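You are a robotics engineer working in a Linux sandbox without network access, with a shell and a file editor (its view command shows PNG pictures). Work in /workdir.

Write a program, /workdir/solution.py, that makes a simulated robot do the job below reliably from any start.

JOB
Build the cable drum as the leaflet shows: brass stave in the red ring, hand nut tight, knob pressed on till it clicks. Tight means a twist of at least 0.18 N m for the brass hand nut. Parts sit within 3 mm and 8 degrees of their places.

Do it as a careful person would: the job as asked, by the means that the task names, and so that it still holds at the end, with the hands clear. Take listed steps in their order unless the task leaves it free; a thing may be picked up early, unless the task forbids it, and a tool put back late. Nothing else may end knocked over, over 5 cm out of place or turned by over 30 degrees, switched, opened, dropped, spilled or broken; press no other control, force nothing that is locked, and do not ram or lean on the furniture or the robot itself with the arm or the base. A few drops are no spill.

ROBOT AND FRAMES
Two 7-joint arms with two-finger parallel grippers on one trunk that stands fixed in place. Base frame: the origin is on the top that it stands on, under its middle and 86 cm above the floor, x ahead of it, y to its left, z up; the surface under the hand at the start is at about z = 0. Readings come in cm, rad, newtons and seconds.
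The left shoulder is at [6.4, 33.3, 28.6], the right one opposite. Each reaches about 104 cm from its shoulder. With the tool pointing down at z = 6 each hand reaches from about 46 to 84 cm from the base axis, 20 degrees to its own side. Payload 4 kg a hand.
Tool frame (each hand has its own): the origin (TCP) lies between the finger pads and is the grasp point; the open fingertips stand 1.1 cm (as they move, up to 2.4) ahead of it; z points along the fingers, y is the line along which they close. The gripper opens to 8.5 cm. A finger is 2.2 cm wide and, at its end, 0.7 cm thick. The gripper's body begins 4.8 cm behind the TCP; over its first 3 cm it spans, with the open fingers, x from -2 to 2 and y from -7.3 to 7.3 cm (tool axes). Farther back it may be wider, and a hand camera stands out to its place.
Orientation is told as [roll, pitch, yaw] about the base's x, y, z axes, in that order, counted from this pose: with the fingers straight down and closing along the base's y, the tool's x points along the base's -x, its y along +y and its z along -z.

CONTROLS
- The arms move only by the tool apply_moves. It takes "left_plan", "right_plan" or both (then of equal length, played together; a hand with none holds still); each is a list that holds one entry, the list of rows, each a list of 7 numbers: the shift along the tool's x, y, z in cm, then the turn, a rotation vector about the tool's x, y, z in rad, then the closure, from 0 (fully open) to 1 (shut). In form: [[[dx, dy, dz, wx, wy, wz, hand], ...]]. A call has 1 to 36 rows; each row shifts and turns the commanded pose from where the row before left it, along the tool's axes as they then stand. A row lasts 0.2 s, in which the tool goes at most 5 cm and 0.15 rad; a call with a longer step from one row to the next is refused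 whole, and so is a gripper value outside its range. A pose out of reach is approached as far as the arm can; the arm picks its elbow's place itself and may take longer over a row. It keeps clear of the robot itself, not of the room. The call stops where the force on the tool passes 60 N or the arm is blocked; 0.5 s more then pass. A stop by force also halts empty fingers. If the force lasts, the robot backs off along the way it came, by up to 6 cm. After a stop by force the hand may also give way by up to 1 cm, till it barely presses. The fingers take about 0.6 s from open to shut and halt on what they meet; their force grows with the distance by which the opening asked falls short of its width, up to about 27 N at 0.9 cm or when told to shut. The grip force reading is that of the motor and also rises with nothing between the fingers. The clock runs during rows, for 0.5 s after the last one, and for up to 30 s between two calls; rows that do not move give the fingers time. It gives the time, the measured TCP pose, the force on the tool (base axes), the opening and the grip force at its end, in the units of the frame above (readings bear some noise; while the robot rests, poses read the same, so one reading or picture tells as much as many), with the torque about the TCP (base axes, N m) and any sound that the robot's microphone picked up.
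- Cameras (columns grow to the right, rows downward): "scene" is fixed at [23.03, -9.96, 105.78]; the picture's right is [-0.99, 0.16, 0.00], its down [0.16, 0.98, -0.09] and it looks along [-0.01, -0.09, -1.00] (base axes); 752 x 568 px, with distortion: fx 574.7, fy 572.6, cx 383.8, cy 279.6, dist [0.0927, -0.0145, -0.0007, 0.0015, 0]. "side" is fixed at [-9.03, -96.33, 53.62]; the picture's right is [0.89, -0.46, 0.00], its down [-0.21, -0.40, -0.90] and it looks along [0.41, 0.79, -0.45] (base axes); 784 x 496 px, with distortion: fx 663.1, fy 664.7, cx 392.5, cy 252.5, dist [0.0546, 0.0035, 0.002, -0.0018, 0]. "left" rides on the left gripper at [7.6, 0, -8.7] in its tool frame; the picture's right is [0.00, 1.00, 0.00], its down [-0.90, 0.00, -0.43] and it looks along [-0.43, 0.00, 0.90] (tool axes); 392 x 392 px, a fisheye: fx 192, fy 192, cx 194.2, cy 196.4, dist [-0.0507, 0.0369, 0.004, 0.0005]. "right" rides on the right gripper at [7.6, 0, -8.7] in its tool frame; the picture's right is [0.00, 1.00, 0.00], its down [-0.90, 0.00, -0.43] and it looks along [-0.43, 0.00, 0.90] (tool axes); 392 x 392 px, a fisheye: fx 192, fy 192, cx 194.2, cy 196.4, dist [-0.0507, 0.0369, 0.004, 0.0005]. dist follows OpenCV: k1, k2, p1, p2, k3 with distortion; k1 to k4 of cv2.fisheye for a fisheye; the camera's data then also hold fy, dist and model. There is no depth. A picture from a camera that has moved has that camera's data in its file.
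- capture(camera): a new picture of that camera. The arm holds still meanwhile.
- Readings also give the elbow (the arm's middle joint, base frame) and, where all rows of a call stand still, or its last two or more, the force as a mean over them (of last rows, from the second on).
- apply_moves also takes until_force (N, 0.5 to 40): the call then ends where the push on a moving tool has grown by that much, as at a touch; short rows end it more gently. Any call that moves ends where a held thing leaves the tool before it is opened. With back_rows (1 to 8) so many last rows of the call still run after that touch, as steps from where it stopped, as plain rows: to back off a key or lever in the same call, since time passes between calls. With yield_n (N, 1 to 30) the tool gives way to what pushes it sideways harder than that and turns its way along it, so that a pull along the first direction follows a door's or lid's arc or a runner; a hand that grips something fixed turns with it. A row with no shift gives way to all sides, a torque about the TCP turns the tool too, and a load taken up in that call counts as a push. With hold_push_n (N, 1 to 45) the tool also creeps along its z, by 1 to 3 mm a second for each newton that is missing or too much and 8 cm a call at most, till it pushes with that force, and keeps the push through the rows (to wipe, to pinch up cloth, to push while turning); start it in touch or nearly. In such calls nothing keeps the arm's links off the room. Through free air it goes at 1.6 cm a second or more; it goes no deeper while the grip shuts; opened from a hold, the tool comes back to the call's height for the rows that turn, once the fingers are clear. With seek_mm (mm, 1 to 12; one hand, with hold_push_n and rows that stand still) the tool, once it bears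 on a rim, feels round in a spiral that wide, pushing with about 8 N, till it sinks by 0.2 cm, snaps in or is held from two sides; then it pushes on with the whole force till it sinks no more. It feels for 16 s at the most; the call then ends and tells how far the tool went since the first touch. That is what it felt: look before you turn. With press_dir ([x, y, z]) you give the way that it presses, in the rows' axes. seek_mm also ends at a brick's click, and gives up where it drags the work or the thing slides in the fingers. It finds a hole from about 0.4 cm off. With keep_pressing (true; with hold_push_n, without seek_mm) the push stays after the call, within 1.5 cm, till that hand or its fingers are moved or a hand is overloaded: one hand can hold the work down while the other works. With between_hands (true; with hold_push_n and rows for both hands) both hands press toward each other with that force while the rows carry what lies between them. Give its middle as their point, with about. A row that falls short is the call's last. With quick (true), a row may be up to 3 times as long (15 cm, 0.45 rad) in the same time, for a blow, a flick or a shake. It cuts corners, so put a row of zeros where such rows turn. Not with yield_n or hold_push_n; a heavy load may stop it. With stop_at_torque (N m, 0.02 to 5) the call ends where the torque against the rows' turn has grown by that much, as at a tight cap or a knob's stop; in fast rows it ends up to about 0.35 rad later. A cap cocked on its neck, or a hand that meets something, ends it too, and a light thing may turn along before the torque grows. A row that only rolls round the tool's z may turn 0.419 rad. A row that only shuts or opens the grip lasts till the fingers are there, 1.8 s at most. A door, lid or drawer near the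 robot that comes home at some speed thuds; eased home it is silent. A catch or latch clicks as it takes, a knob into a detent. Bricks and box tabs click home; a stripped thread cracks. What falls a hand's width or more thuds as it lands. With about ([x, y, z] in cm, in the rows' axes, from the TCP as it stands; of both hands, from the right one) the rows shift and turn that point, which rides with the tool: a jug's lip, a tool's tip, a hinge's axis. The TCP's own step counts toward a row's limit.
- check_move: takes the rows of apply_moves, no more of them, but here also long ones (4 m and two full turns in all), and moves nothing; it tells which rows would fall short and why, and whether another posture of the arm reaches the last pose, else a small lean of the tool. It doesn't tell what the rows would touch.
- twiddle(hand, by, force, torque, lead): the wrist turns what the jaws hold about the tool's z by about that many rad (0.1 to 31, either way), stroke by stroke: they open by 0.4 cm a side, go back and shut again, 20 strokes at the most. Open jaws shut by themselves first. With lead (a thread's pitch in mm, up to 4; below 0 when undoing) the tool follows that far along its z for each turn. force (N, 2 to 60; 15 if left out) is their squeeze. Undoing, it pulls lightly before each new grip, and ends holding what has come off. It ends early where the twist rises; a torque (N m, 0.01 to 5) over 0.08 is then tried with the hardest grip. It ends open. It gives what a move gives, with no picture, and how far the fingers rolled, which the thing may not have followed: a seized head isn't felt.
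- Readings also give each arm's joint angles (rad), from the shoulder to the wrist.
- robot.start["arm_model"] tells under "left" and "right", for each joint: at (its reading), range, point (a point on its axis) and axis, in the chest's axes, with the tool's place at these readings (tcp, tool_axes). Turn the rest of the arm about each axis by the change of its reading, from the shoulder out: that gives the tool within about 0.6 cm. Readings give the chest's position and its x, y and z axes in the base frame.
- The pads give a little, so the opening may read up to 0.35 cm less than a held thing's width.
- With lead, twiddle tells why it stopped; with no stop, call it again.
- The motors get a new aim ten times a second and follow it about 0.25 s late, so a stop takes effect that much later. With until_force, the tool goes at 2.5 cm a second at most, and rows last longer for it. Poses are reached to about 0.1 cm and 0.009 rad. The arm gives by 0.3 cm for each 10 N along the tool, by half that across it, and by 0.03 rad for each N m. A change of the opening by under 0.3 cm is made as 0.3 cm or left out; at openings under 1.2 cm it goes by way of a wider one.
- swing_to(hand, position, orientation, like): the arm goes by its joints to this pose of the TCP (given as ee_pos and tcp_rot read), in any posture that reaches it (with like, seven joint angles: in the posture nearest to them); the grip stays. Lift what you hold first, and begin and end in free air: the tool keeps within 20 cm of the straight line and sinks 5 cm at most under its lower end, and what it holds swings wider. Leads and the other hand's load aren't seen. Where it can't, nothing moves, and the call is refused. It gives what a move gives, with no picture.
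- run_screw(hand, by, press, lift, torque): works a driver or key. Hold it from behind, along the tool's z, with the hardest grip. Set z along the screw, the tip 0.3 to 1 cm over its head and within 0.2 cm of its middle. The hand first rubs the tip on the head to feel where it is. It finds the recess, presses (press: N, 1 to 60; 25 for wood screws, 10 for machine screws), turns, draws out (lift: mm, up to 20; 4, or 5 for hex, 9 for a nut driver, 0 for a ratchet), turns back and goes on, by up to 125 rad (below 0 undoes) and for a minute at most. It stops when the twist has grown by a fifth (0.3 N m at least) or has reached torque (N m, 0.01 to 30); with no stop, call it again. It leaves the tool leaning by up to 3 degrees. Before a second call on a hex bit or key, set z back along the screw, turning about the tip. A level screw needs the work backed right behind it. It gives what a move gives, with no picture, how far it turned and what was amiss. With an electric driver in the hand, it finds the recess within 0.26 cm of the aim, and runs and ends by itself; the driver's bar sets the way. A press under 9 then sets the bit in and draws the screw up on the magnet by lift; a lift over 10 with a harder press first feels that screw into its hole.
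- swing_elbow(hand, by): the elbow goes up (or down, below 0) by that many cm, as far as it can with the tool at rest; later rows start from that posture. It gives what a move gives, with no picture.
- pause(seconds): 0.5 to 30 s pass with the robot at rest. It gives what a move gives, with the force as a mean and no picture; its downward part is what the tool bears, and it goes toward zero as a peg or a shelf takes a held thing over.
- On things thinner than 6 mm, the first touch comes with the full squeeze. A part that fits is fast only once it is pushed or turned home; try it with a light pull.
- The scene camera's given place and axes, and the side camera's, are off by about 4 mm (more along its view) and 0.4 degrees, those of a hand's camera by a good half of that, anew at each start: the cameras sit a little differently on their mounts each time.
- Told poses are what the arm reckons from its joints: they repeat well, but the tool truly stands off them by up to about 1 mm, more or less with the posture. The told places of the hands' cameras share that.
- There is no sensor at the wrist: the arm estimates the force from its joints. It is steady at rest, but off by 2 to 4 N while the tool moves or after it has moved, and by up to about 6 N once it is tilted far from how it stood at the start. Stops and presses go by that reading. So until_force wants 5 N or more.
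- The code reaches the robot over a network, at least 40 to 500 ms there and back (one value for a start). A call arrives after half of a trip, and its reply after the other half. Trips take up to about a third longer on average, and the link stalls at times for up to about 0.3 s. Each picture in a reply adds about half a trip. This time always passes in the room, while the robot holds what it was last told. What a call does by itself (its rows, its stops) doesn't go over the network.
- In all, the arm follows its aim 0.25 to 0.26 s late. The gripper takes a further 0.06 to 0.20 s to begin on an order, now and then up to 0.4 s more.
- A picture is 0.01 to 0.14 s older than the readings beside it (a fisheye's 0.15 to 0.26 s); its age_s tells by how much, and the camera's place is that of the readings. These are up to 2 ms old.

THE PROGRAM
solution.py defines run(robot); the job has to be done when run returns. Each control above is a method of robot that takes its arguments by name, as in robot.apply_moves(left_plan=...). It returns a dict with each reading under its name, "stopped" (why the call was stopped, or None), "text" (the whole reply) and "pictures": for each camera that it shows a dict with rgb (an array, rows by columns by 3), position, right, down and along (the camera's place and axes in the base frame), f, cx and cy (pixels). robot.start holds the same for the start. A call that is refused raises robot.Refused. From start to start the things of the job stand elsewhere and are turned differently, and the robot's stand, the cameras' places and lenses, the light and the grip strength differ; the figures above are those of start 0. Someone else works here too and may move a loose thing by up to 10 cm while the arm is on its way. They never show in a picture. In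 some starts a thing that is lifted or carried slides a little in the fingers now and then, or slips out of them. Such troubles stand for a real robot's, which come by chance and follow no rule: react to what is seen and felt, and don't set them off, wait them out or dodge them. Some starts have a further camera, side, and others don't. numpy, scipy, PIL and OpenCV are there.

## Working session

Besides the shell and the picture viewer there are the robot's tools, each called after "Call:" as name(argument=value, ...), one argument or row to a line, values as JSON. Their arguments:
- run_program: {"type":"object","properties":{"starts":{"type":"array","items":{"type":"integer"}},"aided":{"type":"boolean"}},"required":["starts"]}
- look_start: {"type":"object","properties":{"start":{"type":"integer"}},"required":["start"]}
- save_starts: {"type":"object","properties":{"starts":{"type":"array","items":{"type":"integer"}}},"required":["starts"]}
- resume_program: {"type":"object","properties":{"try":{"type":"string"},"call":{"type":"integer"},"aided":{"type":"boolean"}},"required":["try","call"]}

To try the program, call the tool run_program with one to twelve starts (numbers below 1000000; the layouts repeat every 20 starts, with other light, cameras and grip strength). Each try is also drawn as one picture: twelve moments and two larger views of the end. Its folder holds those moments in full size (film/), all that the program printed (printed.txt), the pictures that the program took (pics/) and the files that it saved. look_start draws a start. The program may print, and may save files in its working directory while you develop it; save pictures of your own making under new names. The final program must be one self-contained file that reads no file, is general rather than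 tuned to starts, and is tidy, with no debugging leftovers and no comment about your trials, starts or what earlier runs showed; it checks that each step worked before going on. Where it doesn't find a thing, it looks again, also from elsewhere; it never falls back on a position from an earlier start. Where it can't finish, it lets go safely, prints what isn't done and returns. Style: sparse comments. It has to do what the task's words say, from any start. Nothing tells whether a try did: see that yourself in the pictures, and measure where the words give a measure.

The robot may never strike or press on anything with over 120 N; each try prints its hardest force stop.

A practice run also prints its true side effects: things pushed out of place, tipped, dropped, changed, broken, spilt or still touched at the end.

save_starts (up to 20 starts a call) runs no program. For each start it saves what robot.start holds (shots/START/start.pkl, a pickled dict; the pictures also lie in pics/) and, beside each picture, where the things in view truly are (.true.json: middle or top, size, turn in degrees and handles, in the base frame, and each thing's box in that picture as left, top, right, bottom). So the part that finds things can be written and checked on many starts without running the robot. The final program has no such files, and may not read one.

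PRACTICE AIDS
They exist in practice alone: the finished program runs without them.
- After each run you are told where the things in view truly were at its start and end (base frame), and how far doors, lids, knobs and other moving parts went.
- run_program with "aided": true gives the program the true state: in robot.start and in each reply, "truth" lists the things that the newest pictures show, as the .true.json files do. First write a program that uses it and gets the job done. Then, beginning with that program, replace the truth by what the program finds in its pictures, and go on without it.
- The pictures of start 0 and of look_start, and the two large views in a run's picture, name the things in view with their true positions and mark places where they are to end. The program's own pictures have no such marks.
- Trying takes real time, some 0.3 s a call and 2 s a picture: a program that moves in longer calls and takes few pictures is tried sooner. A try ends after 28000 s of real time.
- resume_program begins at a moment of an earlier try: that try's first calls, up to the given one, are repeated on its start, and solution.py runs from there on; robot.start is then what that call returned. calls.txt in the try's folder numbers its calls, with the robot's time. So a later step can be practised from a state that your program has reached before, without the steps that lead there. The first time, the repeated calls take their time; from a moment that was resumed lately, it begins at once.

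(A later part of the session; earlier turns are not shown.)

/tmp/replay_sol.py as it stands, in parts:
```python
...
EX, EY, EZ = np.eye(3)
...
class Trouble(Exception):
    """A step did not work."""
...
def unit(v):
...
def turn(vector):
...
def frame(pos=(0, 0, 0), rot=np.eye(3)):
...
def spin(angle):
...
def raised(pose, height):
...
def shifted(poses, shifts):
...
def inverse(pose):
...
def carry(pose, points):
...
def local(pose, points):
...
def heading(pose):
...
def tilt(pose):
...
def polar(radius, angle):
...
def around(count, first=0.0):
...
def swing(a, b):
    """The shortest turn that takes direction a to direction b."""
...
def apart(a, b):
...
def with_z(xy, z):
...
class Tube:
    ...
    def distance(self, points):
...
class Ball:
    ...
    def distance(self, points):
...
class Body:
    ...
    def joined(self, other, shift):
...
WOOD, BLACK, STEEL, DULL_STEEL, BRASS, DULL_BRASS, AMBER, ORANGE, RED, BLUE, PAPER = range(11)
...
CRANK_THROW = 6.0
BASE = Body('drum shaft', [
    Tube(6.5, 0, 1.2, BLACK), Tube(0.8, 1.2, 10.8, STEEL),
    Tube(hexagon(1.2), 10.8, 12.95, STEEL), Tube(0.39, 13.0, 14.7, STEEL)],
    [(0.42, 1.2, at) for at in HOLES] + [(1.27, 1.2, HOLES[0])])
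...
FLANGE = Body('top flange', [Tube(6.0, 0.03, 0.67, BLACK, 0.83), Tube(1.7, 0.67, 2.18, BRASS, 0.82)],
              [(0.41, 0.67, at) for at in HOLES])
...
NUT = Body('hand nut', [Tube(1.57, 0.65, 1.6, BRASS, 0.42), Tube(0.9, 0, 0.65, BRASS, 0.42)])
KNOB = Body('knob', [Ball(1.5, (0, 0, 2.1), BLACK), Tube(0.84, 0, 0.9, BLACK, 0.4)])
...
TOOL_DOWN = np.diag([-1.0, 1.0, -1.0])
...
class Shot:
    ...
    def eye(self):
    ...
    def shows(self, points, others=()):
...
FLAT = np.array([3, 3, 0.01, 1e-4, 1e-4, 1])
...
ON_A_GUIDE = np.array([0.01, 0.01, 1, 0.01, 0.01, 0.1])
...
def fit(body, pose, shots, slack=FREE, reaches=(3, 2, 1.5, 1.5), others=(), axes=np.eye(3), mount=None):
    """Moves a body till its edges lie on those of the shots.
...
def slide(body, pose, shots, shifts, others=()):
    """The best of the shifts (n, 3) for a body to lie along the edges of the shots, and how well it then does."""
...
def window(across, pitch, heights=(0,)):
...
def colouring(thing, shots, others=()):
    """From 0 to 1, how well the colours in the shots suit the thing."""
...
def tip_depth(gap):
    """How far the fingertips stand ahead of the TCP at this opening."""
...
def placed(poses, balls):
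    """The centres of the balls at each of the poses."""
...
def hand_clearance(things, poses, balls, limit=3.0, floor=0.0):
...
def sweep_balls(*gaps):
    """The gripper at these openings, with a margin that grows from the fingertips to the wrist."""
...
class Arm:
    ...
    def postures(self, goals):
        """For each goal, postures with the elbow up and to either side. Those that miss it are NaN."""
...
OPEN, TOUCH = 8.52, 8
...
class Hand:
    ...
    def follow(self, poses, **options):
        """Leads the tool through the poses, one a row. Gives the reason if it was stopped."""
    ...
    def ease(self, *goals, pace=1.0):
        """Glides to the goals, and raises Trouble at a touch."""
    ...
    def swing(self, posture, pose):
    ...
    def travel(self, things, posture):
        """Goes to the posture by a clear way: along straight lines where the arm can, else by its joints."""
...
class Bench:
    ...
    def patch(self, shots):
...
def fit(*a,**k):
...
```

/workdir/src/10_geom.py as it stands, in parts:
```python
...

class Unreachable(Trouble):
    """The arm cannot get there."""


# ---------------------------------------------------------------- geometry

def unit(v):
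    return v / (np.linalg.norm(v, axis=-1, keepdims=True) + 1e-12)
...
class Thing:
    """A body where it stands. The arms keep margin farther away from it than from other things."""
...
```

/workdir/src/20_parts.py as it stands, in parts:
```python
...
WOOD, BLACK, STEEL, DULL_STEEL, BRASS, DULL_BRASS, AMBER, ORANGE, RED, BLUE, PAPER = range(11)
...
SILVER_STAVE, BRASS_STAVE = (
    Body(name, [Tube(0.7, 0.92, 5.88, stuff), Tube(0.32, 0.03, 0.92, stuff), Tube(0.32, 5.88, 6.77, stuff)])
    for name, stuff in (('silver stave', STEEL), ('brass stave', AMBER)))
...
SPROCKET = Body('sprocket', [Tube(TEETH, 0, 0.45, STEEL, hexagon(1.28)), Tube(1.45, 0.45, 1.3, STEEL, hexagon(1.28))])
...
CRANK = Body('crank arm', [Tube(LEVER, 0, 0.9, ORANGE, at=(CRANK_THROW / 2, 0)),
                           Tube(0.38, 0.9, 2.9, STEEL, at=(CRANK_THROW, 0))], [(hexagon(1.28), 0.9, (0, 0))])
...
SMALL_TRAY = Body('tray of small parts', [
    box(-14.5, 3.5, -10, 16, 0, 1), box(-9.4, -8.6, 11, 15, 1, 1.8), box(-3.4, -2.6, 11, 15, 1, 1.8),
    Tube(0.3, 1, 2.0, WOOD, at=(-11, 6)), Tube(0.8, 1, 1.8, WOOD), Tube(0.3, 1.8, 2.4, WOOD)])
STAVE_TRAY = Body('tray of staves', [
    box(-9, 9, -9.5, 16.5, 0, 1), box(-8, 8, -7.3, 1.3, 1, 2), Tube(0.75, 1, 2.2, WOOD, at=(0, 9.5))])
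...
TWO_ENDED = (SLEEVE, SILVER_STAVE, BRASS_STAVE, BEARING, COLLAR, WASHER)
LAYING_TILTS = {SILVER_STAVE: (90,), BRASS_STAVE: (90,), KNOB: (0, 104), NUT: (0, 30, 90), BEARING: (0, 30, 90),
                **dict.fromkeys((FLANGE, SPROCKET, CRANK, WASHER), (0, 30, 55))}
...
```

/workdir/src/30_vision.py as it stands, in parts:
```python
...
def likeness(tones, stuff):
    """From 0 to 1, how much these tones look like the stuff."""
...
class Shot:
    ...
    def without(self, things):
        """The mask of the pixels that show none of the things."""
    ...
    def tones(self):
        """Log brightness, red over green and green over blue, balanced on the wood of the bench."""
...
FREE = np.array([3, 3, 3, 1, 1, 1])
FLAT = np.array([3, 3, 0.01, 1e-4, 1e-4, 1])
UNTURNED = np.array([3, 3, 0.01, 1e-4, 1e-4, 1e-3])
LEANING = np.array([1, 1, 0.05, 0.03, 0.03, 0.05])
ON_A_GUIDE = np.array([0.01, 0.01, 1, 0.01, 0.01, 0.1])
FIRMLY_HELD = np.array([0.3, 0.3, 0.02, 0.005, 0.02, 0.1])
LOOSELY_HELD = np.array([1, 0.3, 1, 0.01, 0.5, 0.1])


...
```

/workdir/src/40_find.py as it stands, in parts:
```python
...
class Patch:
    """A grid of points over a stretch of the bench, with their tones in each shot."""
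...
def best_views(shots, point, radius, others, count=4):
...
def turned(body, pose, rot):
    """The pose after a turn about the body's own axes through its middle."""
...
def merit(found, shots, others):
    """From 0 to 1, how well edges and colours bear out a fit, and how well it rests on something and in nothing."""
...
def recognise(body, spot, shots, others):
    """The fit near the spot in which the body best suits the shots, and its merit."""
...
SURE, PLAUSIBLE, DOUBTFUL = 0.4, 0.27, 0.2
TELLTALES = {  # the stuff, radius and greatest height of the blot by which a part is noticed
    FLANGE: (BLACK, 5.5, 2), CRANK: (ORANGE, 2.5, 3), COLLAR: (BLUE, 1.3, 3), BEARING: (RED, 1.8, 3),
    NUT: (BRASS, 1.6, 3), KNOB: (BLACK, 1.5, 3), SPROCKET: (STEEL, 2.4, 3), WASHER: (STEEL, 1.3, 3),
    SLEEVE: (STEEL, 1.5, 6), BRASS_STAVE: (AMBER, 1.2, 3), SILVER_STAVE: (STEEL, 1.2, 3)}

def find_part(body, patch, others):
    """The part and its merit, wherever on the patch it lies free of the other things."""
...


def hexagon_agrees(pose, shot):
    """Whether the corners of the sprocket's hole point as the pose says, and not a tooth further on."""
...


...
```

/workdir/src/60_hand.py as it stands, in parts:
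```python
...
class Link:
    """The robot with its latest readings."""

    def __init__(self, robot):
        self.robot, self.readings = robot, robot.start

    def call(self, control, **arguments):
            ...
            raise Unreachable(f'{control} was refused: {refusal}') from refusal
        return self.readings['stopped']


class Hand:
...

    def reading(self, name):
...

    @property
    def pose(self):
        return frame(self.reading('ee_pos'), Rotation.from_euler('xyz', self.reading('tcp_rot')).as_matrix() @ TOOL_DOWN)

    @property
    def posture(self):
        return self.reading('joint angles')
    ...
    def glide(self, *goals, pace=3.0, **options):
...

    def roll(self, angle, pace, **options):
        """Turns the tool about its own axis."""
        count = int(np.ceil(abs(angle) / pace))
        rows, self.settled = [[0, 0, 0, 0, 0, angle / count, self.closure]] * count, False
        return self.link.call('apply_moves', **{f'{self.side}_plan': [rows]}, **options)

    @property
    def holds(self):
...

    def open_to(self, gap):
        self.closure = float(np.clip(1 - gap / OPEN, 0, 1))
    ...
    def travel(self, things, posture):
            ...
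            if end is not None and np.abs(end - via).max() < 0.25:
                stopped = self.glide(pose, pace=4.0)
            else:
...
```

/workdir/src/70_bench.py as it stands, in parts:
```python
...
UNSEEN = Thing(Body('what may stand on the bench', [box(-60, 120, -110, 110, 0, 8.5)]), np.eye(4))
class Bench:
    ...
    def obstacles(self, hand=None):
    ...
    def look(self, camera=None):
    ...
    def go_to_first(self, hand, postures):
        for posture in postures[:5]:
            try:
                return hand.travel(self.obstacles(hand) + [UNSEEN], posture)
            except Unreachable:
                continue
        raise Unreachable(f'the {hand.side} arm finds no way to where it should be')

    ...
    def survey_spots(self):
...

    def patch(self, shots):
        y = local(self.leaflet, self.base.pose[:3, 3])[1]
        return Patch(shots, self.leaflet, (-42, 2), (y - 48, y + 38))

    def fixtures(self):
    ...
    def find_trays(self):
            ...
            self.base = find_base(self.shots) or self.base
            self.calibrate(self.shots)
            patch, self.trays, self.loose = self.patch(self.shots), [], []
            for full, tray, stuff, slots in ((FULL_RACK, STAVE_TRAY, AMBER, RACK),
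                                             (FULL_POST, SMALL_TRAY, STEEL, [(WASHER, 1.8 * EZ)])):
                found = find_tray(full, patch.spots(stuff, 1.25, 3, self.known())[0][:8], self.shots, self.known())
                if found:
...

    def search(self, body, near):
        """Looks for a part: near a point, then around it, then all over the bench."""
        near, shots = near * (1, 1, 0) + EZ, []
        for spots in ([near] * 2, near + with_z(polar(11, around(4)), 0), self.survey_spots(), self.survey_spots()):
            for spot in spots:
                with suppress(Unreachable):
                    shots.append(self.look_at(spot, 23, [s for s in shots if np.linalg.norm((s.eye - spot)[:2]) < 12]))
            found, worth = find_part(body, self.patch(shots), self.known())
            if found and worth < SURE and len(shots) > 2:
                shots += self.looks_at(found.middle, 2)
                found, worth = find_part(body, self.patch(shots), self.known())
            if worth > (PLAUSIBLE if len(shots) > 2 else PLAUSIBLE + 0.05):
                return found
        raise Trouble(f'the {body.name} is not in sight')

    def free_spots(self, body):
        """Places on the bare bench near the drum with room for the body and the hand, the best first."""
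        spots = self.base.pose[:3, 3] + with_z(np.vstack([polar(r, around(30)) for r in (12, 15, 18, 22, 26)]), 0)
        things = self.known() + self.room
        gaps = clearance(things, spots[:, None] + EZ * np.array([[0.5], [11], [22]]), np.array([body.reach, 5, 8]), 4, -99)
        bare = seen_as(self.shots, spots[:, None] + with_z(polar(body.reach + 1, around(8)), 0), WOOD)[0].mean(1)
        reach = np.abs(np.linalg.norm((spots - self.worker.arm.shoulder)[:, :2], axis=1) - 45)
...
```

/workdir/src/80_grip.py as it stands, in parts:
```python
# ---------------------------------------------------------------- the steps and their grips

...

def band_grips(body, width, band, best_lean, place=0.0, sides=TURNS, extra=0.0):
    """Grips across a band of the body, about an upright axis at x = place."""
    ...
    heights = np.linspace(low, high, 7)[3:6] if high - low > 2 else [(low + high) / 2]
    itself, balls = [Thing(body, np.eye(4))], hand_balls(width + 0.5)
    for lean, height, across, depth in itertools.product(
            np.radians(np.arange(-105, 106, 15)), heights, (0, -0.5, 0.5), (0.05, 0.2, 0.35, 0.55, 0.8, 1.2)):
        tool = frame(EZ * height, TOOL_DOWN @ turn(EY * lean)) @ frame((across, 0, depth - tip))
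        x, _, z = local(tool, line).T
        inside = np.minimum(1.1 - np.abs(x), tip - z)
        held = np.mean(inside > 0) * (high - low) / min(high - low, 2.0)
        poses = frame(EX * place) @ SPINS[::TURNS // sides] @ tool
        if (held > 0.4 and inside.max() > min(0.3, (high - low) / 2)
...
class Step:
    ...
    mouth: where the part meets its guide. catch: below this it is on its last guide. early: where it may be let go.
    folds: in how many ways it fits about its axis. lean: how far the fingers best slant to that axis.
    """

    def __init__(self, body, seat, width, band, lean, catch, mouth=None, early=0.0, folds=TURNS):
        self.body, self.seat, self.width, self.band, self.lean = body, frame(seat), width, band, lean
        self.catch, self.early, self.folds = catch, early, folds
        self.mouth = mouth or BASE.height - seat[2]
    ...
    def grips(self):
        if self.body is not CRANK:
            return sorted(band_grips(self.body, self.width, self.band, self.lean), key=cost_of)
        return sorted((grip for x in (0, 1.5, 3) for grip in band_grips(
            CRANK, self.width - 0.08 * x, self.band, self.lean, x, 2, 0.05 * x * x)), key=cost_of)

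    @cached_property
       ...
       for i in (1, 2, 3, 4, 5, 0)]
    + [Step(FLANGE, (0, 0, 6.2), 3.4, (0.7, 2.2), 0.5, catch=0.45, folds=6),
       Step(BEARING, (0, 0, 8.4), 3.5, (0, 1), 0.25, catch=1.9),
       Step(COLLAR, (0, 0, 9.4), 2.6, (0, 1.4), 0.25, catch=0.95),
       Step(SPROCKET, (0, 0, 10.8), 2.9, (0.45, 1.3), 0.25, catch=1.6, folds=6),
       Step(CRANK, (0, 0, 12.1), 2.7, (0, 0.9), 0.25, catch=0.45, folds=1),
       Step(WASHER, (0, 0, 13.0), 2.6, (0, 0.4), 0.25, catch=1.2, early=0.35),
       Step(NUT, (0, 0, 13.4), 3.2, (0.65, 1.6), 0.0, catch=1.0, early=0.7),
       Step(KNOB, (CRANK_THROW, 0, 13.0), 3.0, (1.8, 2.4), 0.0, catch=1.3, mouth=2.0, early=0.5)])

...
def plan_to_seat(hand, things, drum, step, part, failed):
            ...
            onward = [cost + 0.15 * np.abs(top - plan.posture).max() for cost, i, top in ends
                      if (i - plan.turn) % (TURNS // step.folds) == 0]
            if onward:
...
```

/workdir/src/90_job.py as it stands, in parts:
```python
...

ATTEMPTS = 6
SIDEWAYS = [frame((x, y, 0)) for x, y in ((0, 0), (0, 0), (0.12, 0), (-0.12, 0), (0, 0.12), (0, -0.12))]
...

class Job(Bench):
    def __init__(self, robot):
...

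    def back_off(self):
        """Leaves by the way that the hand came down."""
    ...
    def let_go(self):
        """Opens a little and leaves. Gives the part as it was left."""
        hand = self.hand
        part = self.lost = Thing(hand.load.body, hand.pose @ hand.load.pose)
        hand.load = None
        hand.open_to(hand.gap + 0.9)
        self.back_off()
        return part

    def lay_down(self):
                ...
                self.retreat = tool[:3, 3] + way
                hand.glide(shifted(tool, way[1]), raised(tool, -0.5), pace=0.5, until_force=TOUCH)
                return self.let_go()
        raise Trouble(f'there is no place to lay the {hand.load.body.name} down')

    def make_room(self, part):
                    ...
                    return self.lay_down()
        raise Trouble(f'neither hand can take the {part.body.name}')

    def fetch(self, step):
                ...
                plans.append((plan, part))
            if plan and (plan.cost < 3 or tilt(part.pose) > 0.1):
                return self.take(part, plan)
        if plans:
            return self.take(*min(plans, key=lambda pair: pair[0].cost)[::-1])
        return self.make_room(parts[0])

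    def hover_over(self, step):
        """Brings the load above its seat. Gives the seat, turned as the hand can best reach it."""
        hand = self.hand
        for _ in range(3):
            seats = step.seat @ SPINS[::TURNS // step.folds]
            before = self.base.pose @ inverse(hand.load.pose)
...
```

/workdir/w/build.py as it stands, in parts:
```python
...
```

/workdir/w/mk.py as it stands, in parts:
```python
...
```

```bash
cd /workdir && cp -r src src_010 && python3 - <<'E'
import re
def sub(path, old, new, count=1):
    s=open(path).read()
    assert old in s, (path, old[:60])
    open(path,'w').write(s.replace(old,new,count))

sub('src/10_geom.py','''class Unreachable(Trouble):
    """The arm cannot get there."""
''','''class Unreachable(Trouble):
    """The arm cannot get there."""


class Impasse(Trouble):
    """Trying again would not help."""
''')
sub('src/30_vision.py','''FLAT = np.array([3, 3, 0.01, 1e-4, 1e-4, 1])
UNTURNED = np.array([3, 3, 0.01, 1e-4, 1e-4, 1e-3])''','''FLAT = np.array([3, 3, 1e-3, 1e-4, 1e-4, 1])
UNTURNED = np.array([3, 3, 1e-3, 1e-4, 1e-4, 1e-4])''')
sub('src/30_vision.py','''FIRMLY_HELD = np.array([0.3, 0.3, 0.02, 0.005, 0.02, 0.1])
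LOOSELY_HELD = np.array([1, 0.3, 1, 0.01, 0.5, 0.1])
''','''HELD = np.array([0.3, 0.3, 0.005, 0.003, 0.01, 0.1])
HELD_BY_FLATS = np.array([0.3, 0.3, 0.005, 0.003, 0.01, 1e-4])
''')
s=open('src/40_find.py').read()
a=s.index('def find_part('); b=s.index('def hexagon_agrees')
s=s[:a]+'''def bare_around(found, shots, others):
    """The share of a fringe around the fit that shows wood. It is low for a piece of some larger thing."""
    wood = count = 20
    for shot in shots:
        outside = shot.without([found]) | (1 - shot.clear)
        width = max(2, round(0.9 * shot.focal[0] / np.linalg.norm(found.middle - shot.eye)))
        fringe = (outside > cv2.erode(outside, None, iterations=width)) & (shot.without(others) > 0)
        wood, count = wood + np.sum(likeness(shot.tones[fringe], WOOD) > 0.15), count + fringe.sum()
    return wood / count


def find_part(body, patch, others, hints=()):
    """The part and its merit, wherever on the patch, or at one of the hints, it lies free of the other things."""
    masked = [thing for thing in others if thing.body not in (SMALL_TRAY, STAVE_TRAY)]
    spots, scores = patch.spots(*TELLTALES[body], masked)
    best = None, 0.0
    for spot, share in [*zip(spots[:10], scores / max(scores[0], 0.02)), *((hint, 1.0) for hint in hints)]:
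        shots = best_views(patch.shots, spot, TELLTALES[body][1], others)
        if shots and share > 0.25:
            found, worth = recognise(body, spot, shots, others)
            worth *= share ** 0.3 * bare_around(found, shots, masked) ** 1.5
            best = max(best, (found, worth), key=lambda pair: pair[1])
        if best[1] > SURE:
            break
    return best


'''+s[b:]
open('src/40_find.py','w').write(s)

sub('src/60_hand.py','''        self.robot, self.readings = robot, robot.start
''','''        self.robot, self.readings, self.sounds = robot, robot.start, ''
''')
sub('src/60_hand.py','''        return self.readings['stopped']
''','''        self.sounds += str(self.readings.get('heard') or '')
        return self.readings['stopped']
''')
sub('src/60_hand.py','''    """The robot with its latest readings."""''','''    """The robot with its latest readings and what it has heard."""''')
sub('src/60_hand.py','''stopped = self.glide(pose, pace=4.0)''','''stopped = self.glide(pose, pace=2.0 if self.load else 4.0)''')
sub('src/60_hand.py','''    def roll(self, angle, pace, **options):
        """Turns the tool about its own axis."""
        count = int(np.ceil(abs(angle) / pace))
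        rows, self.settled = [[0, 0, 0, 0, 0, angle / count, self.closure]] * count, False
        return self.link.call('apply_moves', **{f'{self.side}_plan': [rows]}, **options)

''','''    @property
    def twist(self):
        """The torque against a clockwise turn, seen from above. It is off by an amount that changes slowly."""
        return self.reading('torque')[2]

''')
sub('src/60_hand.py','''    def open_to(self, gap):''','''    @property
    def held(self):
        return Thing(self.load.body, self.pose @ self.load.pose)

    def open_to(self, gap):''')

sub('src/80_grip.py','''def band_grips(body, width, band, best_lean, place=0.0, sides=TURNS, extra=0.0):''','''def band_grips(body, width, band, best_lean, place=0.0, spins=SPINS, extra=0.0):''')
sub('src/80_grip.py','SPINS[::TURNS // sides] @ tool','spins @ tool')
sub('src/80_grip.py','''        if self.body is not CRANK:
            return sorted(band_grips(self.body, self.width, self.band, self.lean), key=cost_of)
        return sorted((grip for x in (0, 1.5, 3) for grip in band_grips(
            CRANK, self.width - 0.08 * x, self.band, self.lean, x, 2, 0.05 * x * x)), key=cost_of)
''','''        if self.body is CRANK:
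            return sorted((grip for x in (0, 1.5, 3) for grip in band_grips(
                CRANK, self.width - 0.11 * x, self.band, self.lean, x, SPINS[::12], 0.05 * x * x)), key=cost_of)
        spins = SPINS[2::4] if self.body is SPROCKET else SPINS  # the sprocket's hub has six flats
        return sorted(band_grips(self.body, self.width, self.band, self.lean, 0.0, spins), key=cost_of)
''')
sub('src/80_grip.py','Step(SPROCKET, (0, 0, 10.8), 2.9,','Step(SPROCKET, (0, 0, 10.8), 2.6,')
sub('src/80_grip.py','catch=1.0, early=0.7),','catch=1.1, early=0.75),')
sub('src/80_grip.py','catch=1.3, mouth=2.0, early=0.5','catch=1.0, mouth=2.0, early=0.15')
sub('src/80_grip.py','% (TURNS // step.folds) == 0]','% max(len(grip.poses) // step.folds, 1) == 0]')
sub('src/20_parts.py','SILVER_STAVE: (90,), BRASS_STAVE: (90,),','SILVER_STAVE: (90, 70, 50), BRASS_STAVE: (90, 70, 50),')
E
grep -h "held gap\|TAKE crank" runs/010_start*/dev.txt | grep -A1 "TAKE crank" | grep -o "lean.* w [^ ]*\|held gap.*" | paste - - ; cat w/t9.py; cat w/mock.py
```

```text
lean 0 w 2.5/4.3	held gap 2.32
lean 0 w 2.5/4.3	held gap 2.29
lean 30 w 2.5/4.3	held gap 2.31
lean 30 w 2.5/4.3	held gap 2.27
lean 0 w 2.5/4.3	lean 0 w 2.6/4.4
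held gap 2.4	lean 15 w 2.5/4.3
held gap 2.33	
from world import *
from mock import Mock
import time
from multiprocessing import Pool
R=pickle.load(open('w/found.pkl','rb'))
def setup(s):
    st,log,S=load(rundir(s)); m=Mock(s); m.r=dict(S[-1].r); b=Job(m); b.link.readings=m.r
    r=R[s]; b.set_room(r['leaflet']); b.base=Thing(BASE,CAL[s][1]); b.hand=b.worker=min(b.hands,key=lambda h:np.linalg.norm(h.arm.shoulder-b.base.middle))
    b.trays=[Thing(STAVE_TRAY,r['trays'][0]),Thing(SMALL_TRAY,r['trays'][1])]; b.shots=csurvey(s)
    b.loose=[Thing(x,r['trays'][0]@frame(a)) for x,a in RACK]+[Thing(x,r[x.name]) for x in (WASHER,FLANGE,CRANK,COLLAR,BEARING,NUT,SPROCKET,KNOB,SLEEVE) if x.name in r]
    return m,b
class Fake(Job):
    def look(s,camera=None): return type('S',(),dict(carrier=s.hand.pose))
    def calibrate(s,shots): pass
    def sight_part(s,part,shots): return part
    def sight_drum(s,*a): pass
    def sight_load(s,*a): pass
    def search(s,body,near): s.line+=f'->{s.lost.middle[:2].round()}t{np.degrees(tilt(s.lost.pose)):.0f}'; return Thing(body,raised(s.lost.pose,-lowest(body,s.lost.pose)))
    def on_its_seat(s,step): s.lost=None; s.base=Thing(s.base.body.joined(step.body,step.seat[:3,3]),s.base.pose); return True
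    def take(s,part,plan):
        g=plan.grip.poses[plan.turn]; s.line+=f' {part.body.name[:3]}{plan.cost:.0f}/{np.degrees(np.arctan2(g[2,0],-g[2,2])):.0f}'+('*' if s.hand is not s.worker else '')+('~' if np.hypot(*plan.way[5,:2])>2 else '')
        s.link.robot.width=plan.grip.width; Job.take(s,part,plan)
    def recover(s):
        import traceback; s.line+=' !'+str(sys.exc_info()[1]); Job.recover(s)
import sol; sol.hexagon_agrees=lambda *a:True
def job(s):
    m,b=setup(s); b.__class__=Fake; b.line=f'{s:2d}'; t0=time.time(); m.r['stopped']=None
    try:
        for st in STEPS:
            if len(sys.argv)>2 and st.body in (SILVER_STAVE,BRASS_STAVE): b.loose.remove([t for t in b.loose if t.body is st.body][0]); b.on_its_seat(st); continue
            b.install(st)
            if st.body is NUT: b.tighten(st)
            if st.body is KNOB: b.press_on(st)
    except Trouble as e: b.line+=f' FAIL {e}'
    print(b.line,f'{time.time()-t0:.0f}s sim {m.t:.0f}',flush=True)
if __name__=='__main__':
    ss=eval(sys.argv[1]) if len(sys.argv)>1 else range(20)
    with Pool(2) as p: p.map(job,ss,1)
from room import *
class Mock:
    """kinematic stand-in"""
    class Refused(Exception): pass
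    def __init__(m,s):
        m.start=start(s); m.r=dict(m.start); m.A=arms(m.start); m.t=0; m.n={}
    def put(m,h,q):
        T=m.A[h].tool(q); m.r=dict(m.r); m.r[h+'_joint angles']=q; m.r[h+'_ee_pos']=T[:3,3]; m.r[h+'_tcp_rot']=Rotation.from_matrix(T[:3,:3]@TOOL_DOWN).as_euler('xyz')
    def swing_to(m,hand,position,orientation,like):
        m.t+=np.abs(np.array(like)-m.r[hand+'_joint angles']).max()/.33+1; m.n['swing']=m.n.get('swing',0)+1; m.put(hand,np.array(like)); return m.r
    def apply_moves(m,**kw):
        for h in HANDS:
            for row in kw.get(h+'_plan',[[]])[0]:
                T=toolpose(m.r,h)@frame(row[:3],turn(row[3:6])); q=m.A[h].solve(T[None],np.array(m.r[h+'_joint angles'])[None],4)[0][0]; m.put(h,q); m.t+=.2
                m.r[h+'_finger_gap']=8.52*(1-row[6]) if row[6]<1 else getattr(m,'width',0)
        m.t+=.5; m.n['glide']=m.n.get('glide',0)+1; return m.r
    def pause(m,seconds): m.t+=seconds; return m.r
    def capture(m,camera): return m.start
if __name__=='__main__':
    import time
    for s in range(20):
        m=Mock(s); b=Bench(m); t=time.time()
        try: b.get_bearings()
        except Trouble as e: print('TROUBLE',e)
        R=inverse(room(s)); print(s,b.hand.side,pstr(R@b.leaflet),'park',(R@b.other(b.hand).pose)[:3,3].round(),b.other(b.hand).posture.round(1),m.n,round(m.t),round(time.time()-t,1),[int(np.degrees(np.pi-tilt(x.carrier))) for x in b.shots],[int(x.eye[2]) for x in b.shots])
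```

```bash
cd /workdir && python3 - <<'E'
s=open('src/70_bench.py').read()
def sub(old,new):
    global s
    assert old in s, old[:60]
    s=s.replace(old,new,1)
sub('''        for posture in postures[:5]:
            try:
                return hand.travel(self.obstacles(hand) + [UNSEEN], posture)
            except Unreachable:
                continue
''','''        """Goes to the first of the postures to which there is a way, and gives its index."""
        for index, posture in enumerate(postures[:5]):
            with suppress(Unreachable):
                hand.travel(self.obstacles(hand) + [UNSEEN], posture)
                return index
''')
sub('''    def patch(self, shots):
        y = local(self.leaflet, self.base.pose[:3, 3])[1]
        return Patch(shots, self.leaflet, (-42, 2), (y - 48, y + 38))
''','''    def patch(self, shots, further=0):
        """The stretch of the bench on which the parts are laid out, or a wider one."""
        y = local(self.leaflet, self.base.pose[:3, 3])[1]
        return Patch(shots, self.leaflet, (-40 - 3 * further, 2), (y - 43 - further, y + 33 + further))
''')
sub('''            self.calibrate(self.shots)
            patch, self.trays, self.loose = self.patch(self.shots), [], []
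''','''            self.calibrate(self.shots)
            if any(self.drum_is_gone(shot) for shot in self.shots):
                continue
            patch, self.trays, self.loose = self.patch(self.shots), [], []
''')
sub('''        for _ in range(3):
            self.survey()''','''        for _ in range(4):
            self.survey()''')
a=s.index('    def search('); b=s.index('    def free_spots')
s=s[:a]+'''    def search(self, body, near):
        """Looks for a part: near a point, then around it, then all over the bench."""
        near, shots = near * (1, 1, 0) + EZ, []
        rings = [near + with_z(polar(radius, around(count)), 0) for radius, count in ((11, 4), (28, 8))]
        at_drum = np.vstack([with_z(polar(3.5, around(6)), 8 if self.covered else 2), with_z(polar(8, around(12)), 1)])
        for spots in ([near] * 2, rings[0], self.survey_spots(), rings[1], self.survey_spots()):
            for spot in spots:
                if -56 < local(self.leaflet, spot)[0] < 2:
                    with suppress(Unreachable):
                        shots.append(self.look_at(spot, 23, [s for s in shots if np.hypot(*(s.eye - spot)[:2]) < 12]))
            hints = carry(self.base.pose, at_drum) if len(shots) > 2 else ()
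            found, worth = find_part(body, self.patch(shots, 6), self.known(), hints)
            if found and DOUBTFUL / 2 < worth < SURE:
                with suppress(Unreachable):
                    shots += self.looks_at(found.middle, 2)
                found, worth = find_part(body, self.patch(shots, 6), self.known(), [found.middle])
            if worth > PLAUSIBLE:
                return found
        raise Impasse(f'the {body.name} is not in sight')

'''+s[b:]
a=s.index('    def sight_drum('); b=s.index('# ---------------------------------------------------------------- the steps') if '- the steps' in s else len(s)
s=s[:a]+'''    @property
    def covered(self):
        """Whether the flange is over the staves, where it hides how the drum is turned."""
        return bool(self.trays) and not any(part.body is FLANGE for part in self.loose)

    def sight_drum(self, shot, others=()):
        """Corrects the drum's place from a close shot. False if the shot does not show it there."""
        body, others, slack = self.base.body, list(others) + self.loose, UNTURNED if self.covered else FLAT
        found = fit(body, self.base.pose, [shot], slack, others=others)
        if found.support < 0.45:
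            pose, _ = slide(body, self.base.pose, [shot], window(1.6, 0.2), others)
            moved = fit(body, pose, [shot], slack, (4, 3, 2, 1.5), others)
            found = moved if moved.support > found.support + 0.1 else found
        if found.support > DRUM_SEEN:
            self.base = found
        return found.support > DRUM_SEEN

    def drum_is_gone(self, shot):
        """Whether a shot that has the drum's place well in view shows no drum there."""
        in_view = shot.shows(carry(self.base.pose, with_z(polar(6, around(16)), 1.2))).mean() > 0.6
        return (in_view and np.linalg.norm(self.base.middle - shot.eye) < 38
                and fit(self.base.body, self.base.pose, [shot], UNTURNED, others=self.loose).support < DRUM_GONE)

    def find_drum(self):
        """Looks for the drum around the place where it stood. Gives how far it has been moved."""
        hand, body, before, shots = self.hand, self.base.body, self.base.pose, []
        hand.ease(raised(hand.pose, max(19 - placed(hand.pose, hand.balls)[:, 2].min(), 0)), pace=2.0)
        for _ in range(4):
            shots.append(self.look_at(before[:3, 3] + 12 * EZ, 23, shots))
            if hand.load:
                shots[-1].clear = shots[-1].without([hand.held])
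            if len(shots) == 1:
                continue
            patch = Patch(shots, before, (-20, 20), (-20, 20), [6.9 if self.covered else 1.2], 0.6)
            for centre in patch.spots(BLACK, 6.3, others=self.loose)[0][:3]:
                guesses = [slide(body, frame(centre * (1, 1, 0), before[:3, :3]) @ spin(a), shots, window(2.4, 0.2))
                           for a in np.linspace(-0.45, 0.45, 11)]
                found = fit(body, max(guesses, key=lambda guess: guess[1])[0], shots, FLAT, (4, 3, 2, 1.5), self.loose)
                if found.support > DRUM_SEEN:
                    unturned = fit(body, frame(found.pose[:3, 3], before[:3, :3]), shots, UNTURNED, others=self.loose)
                    self.base = unturned if apart(found.pose, before)[1] < 0.05 and self.covered else found
                    return apart(self.base.pose, before)[0]
        raise Impasse('the drum is not in sight')

    def sight_load(self, shot):
        """Corrects how the hand holds its load, which may have slid a little between the fingers."""
        hand, held = self.hand, self.hand.held
        closing, axis = hand.pose[:3, 1], held.pose[:3, 2]
        found = fit(held.body, held.pose, [shot], HELD_BY_FLATS if held.body is SPROCKET else HELD, others=[self.base],
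                    axes=np.column_stack([np.cross(closing, axis), closing, axis]))
        if found.support > 0.35:
            hand.load = Thing(held.body, inverse(hand.pose) @ found.pose)


'''
sub('''np.eye(4))


class Bench''','''np.eye(4))
DRUM_SEEN, DRUM_GONE = 0.37, 0.25


class Bench''')
open('src/70_bench.py','w').write(s)

s=open('src/90_job.py').read()
a=s.index('ATTEMPTS = 6'); b=s.index('class Job')
s=s[:a]+'''ATTEMPTS = 12
NUDGES = sorted(itertools.product((0, 1, -1, 2, -2, 3, -3), (0, 1, -1, 2, -2), (0, 1, -1, 2, -2)),  # across, along, about
                key=lambda nudge: np.square(nudge) @ (1, 1.5, 0.8))
LEAD_MM, TWIST_AIM, TWIST_TIGHT = 1.25, 0.36, 0.27


'''+s[b:]
a=s.index('    def take('); b=s.index('    def back_off')
s=s[:a]+'''    def close_in(self, part, plan):
        """Comes down over a loose part as planned, and gives it as it is seen from there."""
        hand, tool = self.hand, plan.grip.poses[plan.turn]
        hand.open_to(plan.grip.opening)
        self.go_to_first(hand, [plan.posture])
        shots = [self.look()]
        if self.drum_is_gone(shots[0]):
            if self.find_drum() > 0.5:
                raise Trouble('the drum has been moved')
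            self.go_to_first(hand, [plan.posture])
        self.loose.remove(part)
        self.lost = part = Thing(part.body, plan.pose)
        self.retreat = (plan.pose @ tool)[:3, 3] + plan.way
        for last in (False, True):
            if last:
                hand.ease(shifted(part.pose @ tool, plan.way[2]))
                shots.append(self.look())
            part = self.sight_part(part, shots)
            if last and part.body is SPROCKET and not hexagon_agrees(part.pose, shots[-1]):
                part = Thing(SPROCKET, part.pose @ spin(np.pi / 6))
            if apart(part.pose @ tool, plan.pose @ tool)[0] > 0.5 or apart(part.pose, plan.pose)[1] > 0.2:
                self.loose.insert(0, part)
                self.lost = None
                raise Trouble(f'the {part.body.name} does not lie as was thought')
        return part

    def take(self, part, plan):
        """Takes a loose part as planned and lifts it."""
        hand, grip = self.hand, plan.grip
        part = self.close_in(part, plan)
        goal = part.pose @ grip.poses[plan.turn]
        self.failed.append(goal)
        hand.ease(shifted(goal, plan.way[1]))
        hand.glide(goal, pace=0.5, until_force=TOUCH)
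        if apart(hand.pose, goal)[0] > 0.45:
            raise Trouble(f'the fingers do not get round the {part.body.name}')
        hand.open_to(0)
        if not -0.3 < hand.gap - grip.width < 0.18:
            hand.open_to(grip.opening)
            raise Trouble(f'the fingers did not close well on the {part.body.name}')
        held = inverse(hand.pose) @ part.pose
        held[1, 3] = (inverse(goal) @ part.pose)[1, 3]
        hand.load, self.lost = Thing(part.body, held), None
        self.failed.pop()
        self.back_off()

'''+s[b:]
sub('''        """Opens a little and leaves. Gives the part as it was left."""
        hand = self.hand
        part = self.lost = Thing(hand.load.body, hand.pose @ hand.load.pose)
        hand.load = None
        hand.open_to(hand.gap + 0.9)
        self.back_off()
        return part
''','''        """Opens a little and leaves. The part counts as lost till it has been seen again."""
        hand = self.hand
        self.lost, hand.load = hand.held, None
        hand.open_to(hand.gap + 0.9)
        self.back_off()
''')
sub('''                hand.glide(shifted(tool, way[1]), raised(tool, -0.5), pace=0.5, until_force=TOUCH)
                return self.let_go()
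        raise Trouble(''','''                hand.glide(shifted(tool, way[1]), raised(tool, -0.5), pace=0.5, until_force=TOUCH)
                return self.let_go()
        raise Impasse(''')
sub("raise Trouble(f'neither hand","raise Impasse(f'neither hand")
sub('''            if plan and (plan.cost < 3 or tilt(part.pose) > 0.1):
                return self.take(part, plan)
''','''            if plan and (plan.cost < 3 or tilt(part.pose) > 0.1):
                return self.take(part, plan)
            if not plan and self.base.distance(part.middle) < 2:
                return self.make_room(part)
''')
a=s.index('    def hover_over(')
s=s[:a]+'''    def aim(self):
        """Corrects the load's place and the drum's from one picture. False if it does not show the drum."""
        shot = self.look()
        self.sight_load(shot)
        return self.sight_drum(shot, [self.hand.held])

    def hover_over(self, step):
        """Brings the load above its seat. Gives the seat, turned as the hand can best reach it."""
        hand, seats, searched = self.hand, step.seat @ SPINS[::TURNS // step.folds], False
        for _ in range(4):
            before = self.base.pose @ inverse(hand.load.pose)
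            options = seatings(hand, self.obstacles(), self.base, step, self.base.pose @ seats @ inverse(hand.load.pose), hand.gap)
            _, index, _ = options[self.go_to_first(hand, [posture for _, _, posture in options])]
            if not self.aim() and not searched:
                searched = True
                self.find_drum()
            elif np.less(apart(before, self.base.pose @ inverse(hand.load.pose)), (0.5, 0.1)).all():
                return seats[index]
        raise Trouble(f'the {step.body.name} cannot be lined up')

    def seat(self, step):
        """Lowers the load onto its guide and down to its seat. Where it is blocked, feels about for the way on."""
        hand, seat, height = self.hand, self.hover_over(step), step.mouth
        along = unit(hand.pose[:3, 1] * (1, 1, 0))
        across = np.cross(EZ, along)

        def tool_at(rise, nudge=(0, 0, 0)):
            pose = self.base.pose @ seat @ spin(nudge[2] * step.play) @ inverse(hand.load.pose)
            return shifted(pose, 0.1 * (nudge[0] * across + nudge[1] * along) + rise * EZ)

        self.retreat = np.array([tool_at(rise)[:3, 3] for rise in (0, step.hover)])
        nudges = NUDGES[:1]
        while nudges:
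            nudge, before = nudges.pop(0), height
            hand.ease(tool_at(height + 0.7))
            self.aim()
            hand.glide(tool_at(height + 0.3, nudge), pace=0.2, until_force=TOUCH)
            hand.glide(tool_at(-0.5, nudge), pace=0.3, until_force=TOUCH - 1)
            if not hand.holds:
                raise Trouble(f'the {step.body.name} slipped')
            height = hand.held.pose[2, 3] - seat[2, 3]
            if height < step.catch:
                return self.let_go()
            if height < least - 0.6:
                keyed = step.play and height < step.catch + 0.9
                least, nudges = height, [nudge for nudge in NUDGES if keyed or not nudge[2]][:20]
        raise Trouble(f'the {step.body.name} does not go on')

    def on_its_seat(self, step):
        """Looks whether the part sits where it should. If it is stuck higher on its guide, it counts as loose again."""
        body, yaw = step.body, heading(inverse(self.base.pose) @ self.lost.pose)
        shots = [self.look()]
        while True:
            self.sight_drum(shots[-1], [Thing(body, self.base.pose @ step.seat @ spin(yaw))])
            seat = raised(self.base.pose @ step.seat @ spin(yaw), step.early)
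            sags = [seat @ frame(rot=turn(EY * angle)) for angle in ((0, 0.12, 0.24) if body is CRANK else (0,))]
            home = best_on_guide(body, sags, shots, self.base)
            rises = np.outer(np.arange(0.6, step.mouth + 0.7, 0.1), EZ)
            higher = best_on_guide(body, [slide(body, seat, shots, rises, [self.base])[0]], shots, self.base)
            stuck = higher[0].pose[2, 3] > seat[2, 3] + 0.5 and higher[1] > max(home[1] + 0.06, ON_GUIDE)
            if home[1] > ON_GUIDE + 0.06 * (len(shots) == 1) and not stuck:
                self.lost = None
                self.base = Thing(self.base.body.joined(body, step.seat[:3, 3]), self.base.pose)
                return True
            if len(shots) > 1:
                break
            shots += self.looks_at(seat[:3, 3], 2)
        if stuck:
            self.lost = None
            self.loose.insert(0, higher[0])
        return False

    def recover(self):
        """Gets the hand clear and empty after a mishap."""
        hand = self.hand
        if hand.load and not hand.holds:
            self.lost, hand.load = hand.held, None
        self.back_off()
        if hand.load:
            self.lay_down()

    def install(self, step):
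        """Fetches and seats the step's part, again and again if need be, till it is seen on its seat."""
        self.failed, self.link.sounds, reason = [], '', f'the {step.body.name} does not stay on its seat'
        for _ in range(ATTEMPTS):
            try:
                self.recover()
                if self.lost and self.lost.body is step.body:
                    over_seat = np.hypot(*local(self.base.pose @ step.seat, self.lost.pose[:3, 3])[:2]) < 1.5
                    if over_seat and self.on_its_seat(step):
                        return
                if self.lost:
                    self.loose.insert(0, self.search(self.lost.body, self.lost.middle))
                    self.lost = None
                self.fetch(step)
                if self.hand.load:
                    self.seat(step)
            except Impasse:
                raise
            except Trouble as trouble:
                reason = str(trouble)
        raise Impasse(reason)

    def upright_over(self, point, gap):
        """Goes above a point of the drum, free to roll clockwise. Gives the pose with the fingertips at that point."""
        hand, balls, rolls = self.hand, sweep_balls(gap), np.linspace(0, 2.5, 6)
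        sign = np.sign(hand.arm.axes[6] @ hand.arm.home_tool[:3, 2])
        hand.open_to(gap)
        for searched in (False, True):
            things = self.obstacles()
            goals = frame(carry(self.base.pose, point)) @ SPINS @ frame(EZ * tip_depth(gap), TOOL_DOWN)
            tight = np.min([hand_clearance(things[:-1], goals @ spin(roll), balls) for roll in rolls], 0) < 0.5
            options = sorted(hand.options(things, shifted(goals, 4.5 * EZ), 10.0 * tight, balls, 0.5),
                             key=lambda option: option[0] + abs(option[2][6] + sign * rolls.mean()))
            self.go_to_first(hand, [posture for _, _, posture in options])
            if self.sight_drum(self.look()) or searched:
                break
            self.find_drum()
        return frame(carry(self.base.pose, point) + EZ * tip_depth(gap), swing(hand.pose[:3, 2], -EZ) @ hand.pose[:3, :3])

    def touch_top(self, step):
        """Rests the shut fingers on the step's part. Gives how far it stands above its seat."""
        level = self.upright_over(step.seat[:3, 3] + EZ * step.body.height, 0.0)
        self.hand.ease(raised(level, step.catch + 0.4))
        self.hand.glide(raised(level, -0.6), pace=0.2, until_force=TOUCH - 2)
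        return self.hand.pose[2, 3] - level[2, 3]

    def nip_up(self, opening):
        """Turns the nut on in small steps while pressing the drum to the bench. Gives the twist that it bore."""
        hand = self.hand
        for push in (12, 14, 16):
            free, most = hand.twist, 0.0
            hand.open_to(0)
            for _ in range(10):
                hand.follow([hand.pose @ spin(0.05)] * 3, hold_push_n=push, keep_pressing=True)
                grown = hand.twist - free
                if grown > TWIST_AIM or TWIST_TIGHT < grown < most:
                    break
                most = max(most, grown)
            held = hand.twist
            hand.open_to(opening)
            twist = held - hand.twist
            if not 0.1 < twist < TWIST_TIGHT:
                break
        return twist

    def tighten(self, step):
        hand, opening, twist = self.hand, step.width + 1.2, 0.0
        for _ in range(8):
            level = self.upright_over(step.seat[:3, 3] + 0.5 * EZ, opening)
            hand.ease(level)
            if self.link.call('twiddle', hand=hand.side, by=31.0, lead=LEAD_MM, torque=0.08):
                hand.glide(level)
                twist = self.nip_up(opening)
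            hand.glide(raised(hand.pose, 4.5))
            if twist >= TWIST_TIGHT:
                break
        else:
            raise Impasse('the hand nut does not come tight')
        rise = self.touch_top(step)
        hand.glide(raised(hand.pose, 4.5))
        if rise > 0.3:
            raise Impasse('the hand nut binds above its seat')
        self.sight_crank()

    def sight_crank(self):
        """Turns the drum's frame with the crank, which has play on its hexagon till the nut clamps it."""
        crank = self.base.pose @ step_for(CRANK).seat
        shots, nut = self.looks_at(carry(crank, EX * CRANK_THROW / 2), 2), [Thing(NUT, self.base.pose @ step_for(NUT).seat)]
        guesses = [slide(CRANK, crank @ spin(a), shots, window(0.3, 0.15), nut) for a in np.linspace(-0.3, 0.3, 21)]
        found = fit(CRANK, max(guesses, key=lambda guess: guess[1])[0], shots, FLAT, others=nut)
        if found.support > DRUM_SEEN:
            self.base = Thing(self.base.body, found.pose @ inverse(step_for(CRANK).seat))

    def press_on(self, step):
        hand = self.hand

        def clicked():
            return 'snap' in self.link.sounds or 'click' in self.link.sounds

        self.touch_top(step)
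        for force in (15, 25, 35, 45):
            if not clicked():
                hand.follow([hand.pose] * 6, hold_push_n=force)
        if not clicked():
            hand.glide(raised(hand.pose, -1.6), pace=0.1)
        hand.glide(raised(hand.pose, 4.5))
        if not clicked():
            raise Impasse('the knob does not click')

    def withdraw(self):
        """Leaves the hand empty and clear of the work."""
        hand = self.hand
        with suppress(Trouble):
            self.recover()
        with suppress(Trouble):
            if hand.load:
                self.retreat = hand.pose[:3, 3] - np.outer((30, 0), EZ)
                hand.glide(raised(hand.pose, -30), until_force=TOUCH)
                self.let_go()
            hand.ease(raised(hand.pose, 6))


def run(robot):
    job, undone = Job(robot), list(STEPS)
    try:
        job.take_stock()
        for step in STEPS:
            job.install(step)
            if step.body is NUT:
                job.tighten(step)
            if step.body is KNOB:
                job.press_on(step)
            undone.remove(step)
    except Trouble as trouble:
        print(f'Stopped: {trouble}. Not done: ' + ', '.join(step.body.name for step in undone) + '.')
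    job.withdraw()
'''
sub('''        nudges = NUDGES[:1]
        while nudges:
            nudge, before = nudges.pop(0), height
''','''        least, nudges = np.inf, NUDGES[:1]
        while nudges:
            nudge = nudges.pop(0)
''')
sub("LEAD_MM, TWIST_AIM","ON_GUIDE = 0.3\nLEAD_MM, TWIST_AIM")
open('src/90_job.py','w').write(s)

s=open('src/40_find.py').read()
sub('def hexagon_agrees','''def best_on_guide(body, poses, shots, drum):
    """The best fit of a part on the drum that starts from one of the poses, and its merit."""
    fits = [fit(body, pose, shots, ON_A_GUIDE, others=[drum]) for pose in poses]
    return max(((found, np.sqrt(found.support * colouring(found, shots, [drum]))) for found in fits), key=lambda pair: pair[1])


def hexagon_agrees''')
open('src/40_find.py','w').write(s)

s=open('src/80_grip.py').read()
sub('''    folds: in how many ways it fits about its axis. lean: how far the fingers best slant to that axis.
''','''    folds: in how many ways it fits about its axis, and with what play. lean: how far the fingers best slant to that axis.
''')
sub('early=0.0, folds=TURNS):','early=0.0, folds=TURNS, play=0.0):')
sub('self.catch, self.early, self.folds = catch, early, folds','self.catch, self.early, self.folds, self.play = catch, early, folds, play')
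sub('0.5, catch=0.45, folds=6)','0.5, catch=0.45, folds=6, play=0.025)')
sub('catch=1.6, folds=6)','catch=1.6, folds=6, play=0.06)')
sub('catch=0.45, folds=1)','catch=0.45, folds=1, play=0.05)')
open('src/80_grip.py','w').write(s)
E
python3 w/build.py; cat > w/a6.py <<'E'
# offline check of the seat test and the drum tests on recorded pictures
from mk import *
from multiprocessing import Pool
def one(d):
    st,log,by,M=marks(d); out=[]; drum=BASE; k=0; base=None
    for tag,i,mount,things,n in M:
        if tag=='drum': base=things[0][1]
        if base is None or i not in by: continue
        while len(drum.solids)<n: drum=drum.joined(STEPS[k].body,STEPS[k].seat[:3,3]); k+=1
        sh=by[i]; sh.mount.pose=mount
        if tag=='part':
            inview=sh.shows(carry(base,with_z(polar(6,around(16)),1.2))).mean(); dist=np.linalg.norm(carry(base,drum.middle)-sh.eye)
            if inview>.6 and dist<38:
                out.append(('drum',k>7,fit(drum,base,[sh],UNTURNED).support,d,i))
                out.append(('gone',k>7,fit(drum,frame(with_z(polar(np.array([3+i%7]),np.array([i*1.0])),0)[0])@base,[sh],UNTURNED).support,d,i))
            else: out.append(('unseen',k>7,0,d,i))
        if tag=='seated' and n==len(drum.solids):
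            T=[t for t in log[i][2]['truth'] if NAMES.get(t['name']) is BODY[things[0][0]]]
            step=STEPS[k-1]
            if step.body.name!=things[0][0]: continue
            prev=BASE
            for s in STEPS[:k-1]: prev=prev.joined(s.body,s.seat[:3,3])
            for kind,stp,dr in (('there',step,prev),('absent',STEPS[min(k,14)],drum)):
                if kind=='absent' and k==15: continue
                D=Thing(dr,base); yaw=heading(inverse(base)@things[0][1]) if kind=='there' else 0
                seat=raised(base@stp.seat@spin(yaw),stp.early); body=stp.body
                sags=[seat@frame(rot=turn(EY*a)) for a in ((0,.12,.24) if body is CRANK else (0,))]
                home=best_on_guide(body,sags,[sh],D); hi=best_on_guide(body,[slide(body,seat,[sh],np.outer(np.arange(.6,stp.mouth+.7,.1),EZ),[D])[0]],[sh],D)
                if kind=='absent' and home[0].count<25: continue
                out.append((kind,body.name,home[1],d,i,hi[1] if hi[0].pose[2,3]>seat[2,3]+.5 else 0,home[0].support))
    return out
if __name__=='__main__':
    with Pool(2) as p: O=sum(p.map(one,sorted(sum([glob.glob(f'runs/{r}_start*') for r in sys.argv[1:]],[])),1),[])
    for key in sorted({o[:2] for o in O},key=str):
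        V=sorted([o for o in O if o[:2]==key],key=lambda o:o[2],reverse=key[0] in('absent','gone')); v=np.array([o[2] for o in V])
        print(key,len(v),'median %.2f'%np.median(v),'worst',' '.join(f'{o[2]:.2f}({o[3][14:]}:{o[4]+1})' for o in V[:3]),('hi-home %.2f'%max(o[5]-o[2] for o in V) if key[0]=='there' else 'hi %.2f'%max(o[5] for o in V)) if len(V[0])>5 else '')
E
export OMP_NUM_THREADS=1; python3 w/a6.py 010
```

```text
('absent', 'bearing') 6 median 0.01 worst 0.05(3:235) 0.02(8:231) 0.02(7:235) hi 0.07
('absent', 'brass stave') 6 median 0.01 worst 0.01(5:187) 0.01(8:184) 0.01(4:174) hi 0.01
('absent', 'collar') 6 median 0.02 worst 0.02(4:247) 0.02(3:295) 0.02(11:482) hi 0.03
('absent', 'crank arm') 5 median 0.10 worst 0.12(7:343) 0.10(8:328) 0.10(4:314) hi 0.08
('absent', 'hand nut') 3 median 0.00 worst 0.02(7:415) 0.00(8:375) 0.00(4:371) hi 0.01
('absent', 'knob') 2 median 0.05 worst 0.06(4:414) 0.04(7:438) hi 0.12
('absent', 'silver stave') 44 median 0.19 worst 0.67(6:167) 0.29(10:160) 0.28(11:204) hi 0.33
('absent', 'sprocket') 6 median 0.24 worst 0.29(11:549) 0.28(4:270) 0.25(7:284) hi 0.28
('absent', 'top flange') 6 median 0.28 worst 0.37(4:198) 0.35(5:212) 0.29(3:211) hi 0.33
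('absent', 'washer') 4 median 0.00 worst 0.10(11:598) 0.00(4:337) 0.00(7:392) hi 0.19
('drum', False) 74 median 0.70 worst 0.56(11:416) 0.57(10:190) 0.58(1:135) 
('drum', True) 22 median 0.60 worst 0.44(11:518) 0.48(3:278) 0.50(3:341) 
('gone', False) 74 median 0.18 worst 0.46(11:75) 0.30(8:212) 0.30(5:145) 
('gone', True) 22 median 0.19 worst 0.32(7:399) 0.25(7:288) 0.24(11:606) 
('there', 'bearing') 6 median 0.54 worst 0.41(11:482) 0.47(3:295) 0.52(5:260) hi-home -0.41
('there', 'brass stave') 6 median 0.44 worst 0.31(4:198) 0.32(8:207) 0.44(7:210) hi-home -0.31
('there', 'collar') 6 median 0.63 worst 0.56(11:549) 0.57(5:283) 0.62(8:288) hi-home 0.00
('there', 'crank arm') 4 median 0.56 worst 0.42(7:392) 0.53(11:598) 0.60(8:352) hi-home -0.42
('there', 'hand nut') 3 median 0.46 worst 0.35(4:414) 0.46(8:403) 0.48(7:438) hi-home -0.22
('there', 'knob') 1 median 0.54 worst 0.54(8:488) hi-home -0.54
('there', 'silver stave') 45 median 0.48 worst 0.34(3:181) 0.37(11:298) 0.38(5:115) hi-home -0.10
('there', 'sleeve') 10 median 0.62 worst 0.43(1:57) 0.45(11:180) 0.45(9:55) hi-home -0.19
('there', 'sprocket') 5 median 0.71 worst 0.59(3:387) 0.65(11:574) 0.71(4:314) hi-home -0.59
('there', 'top flange') 6 median 0.70 worst 0.54(3:235) 0.65(8:231) 0.69(5:237) hi-home -0.54
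('there', 'washer') 3 median 0.67 worst 0.64(8:375) 0.67(4:371) 0.82(7:415) hi-home -0.64
('unseen', False) 63 median 0.00 worst 0.00(1:62) 0.00(1:65) 0.00(1:87) 
('unseen', True) 64 median 0.00 worst 0.00(11:463) 0.00(11:466) 0.00(11:486) 
```

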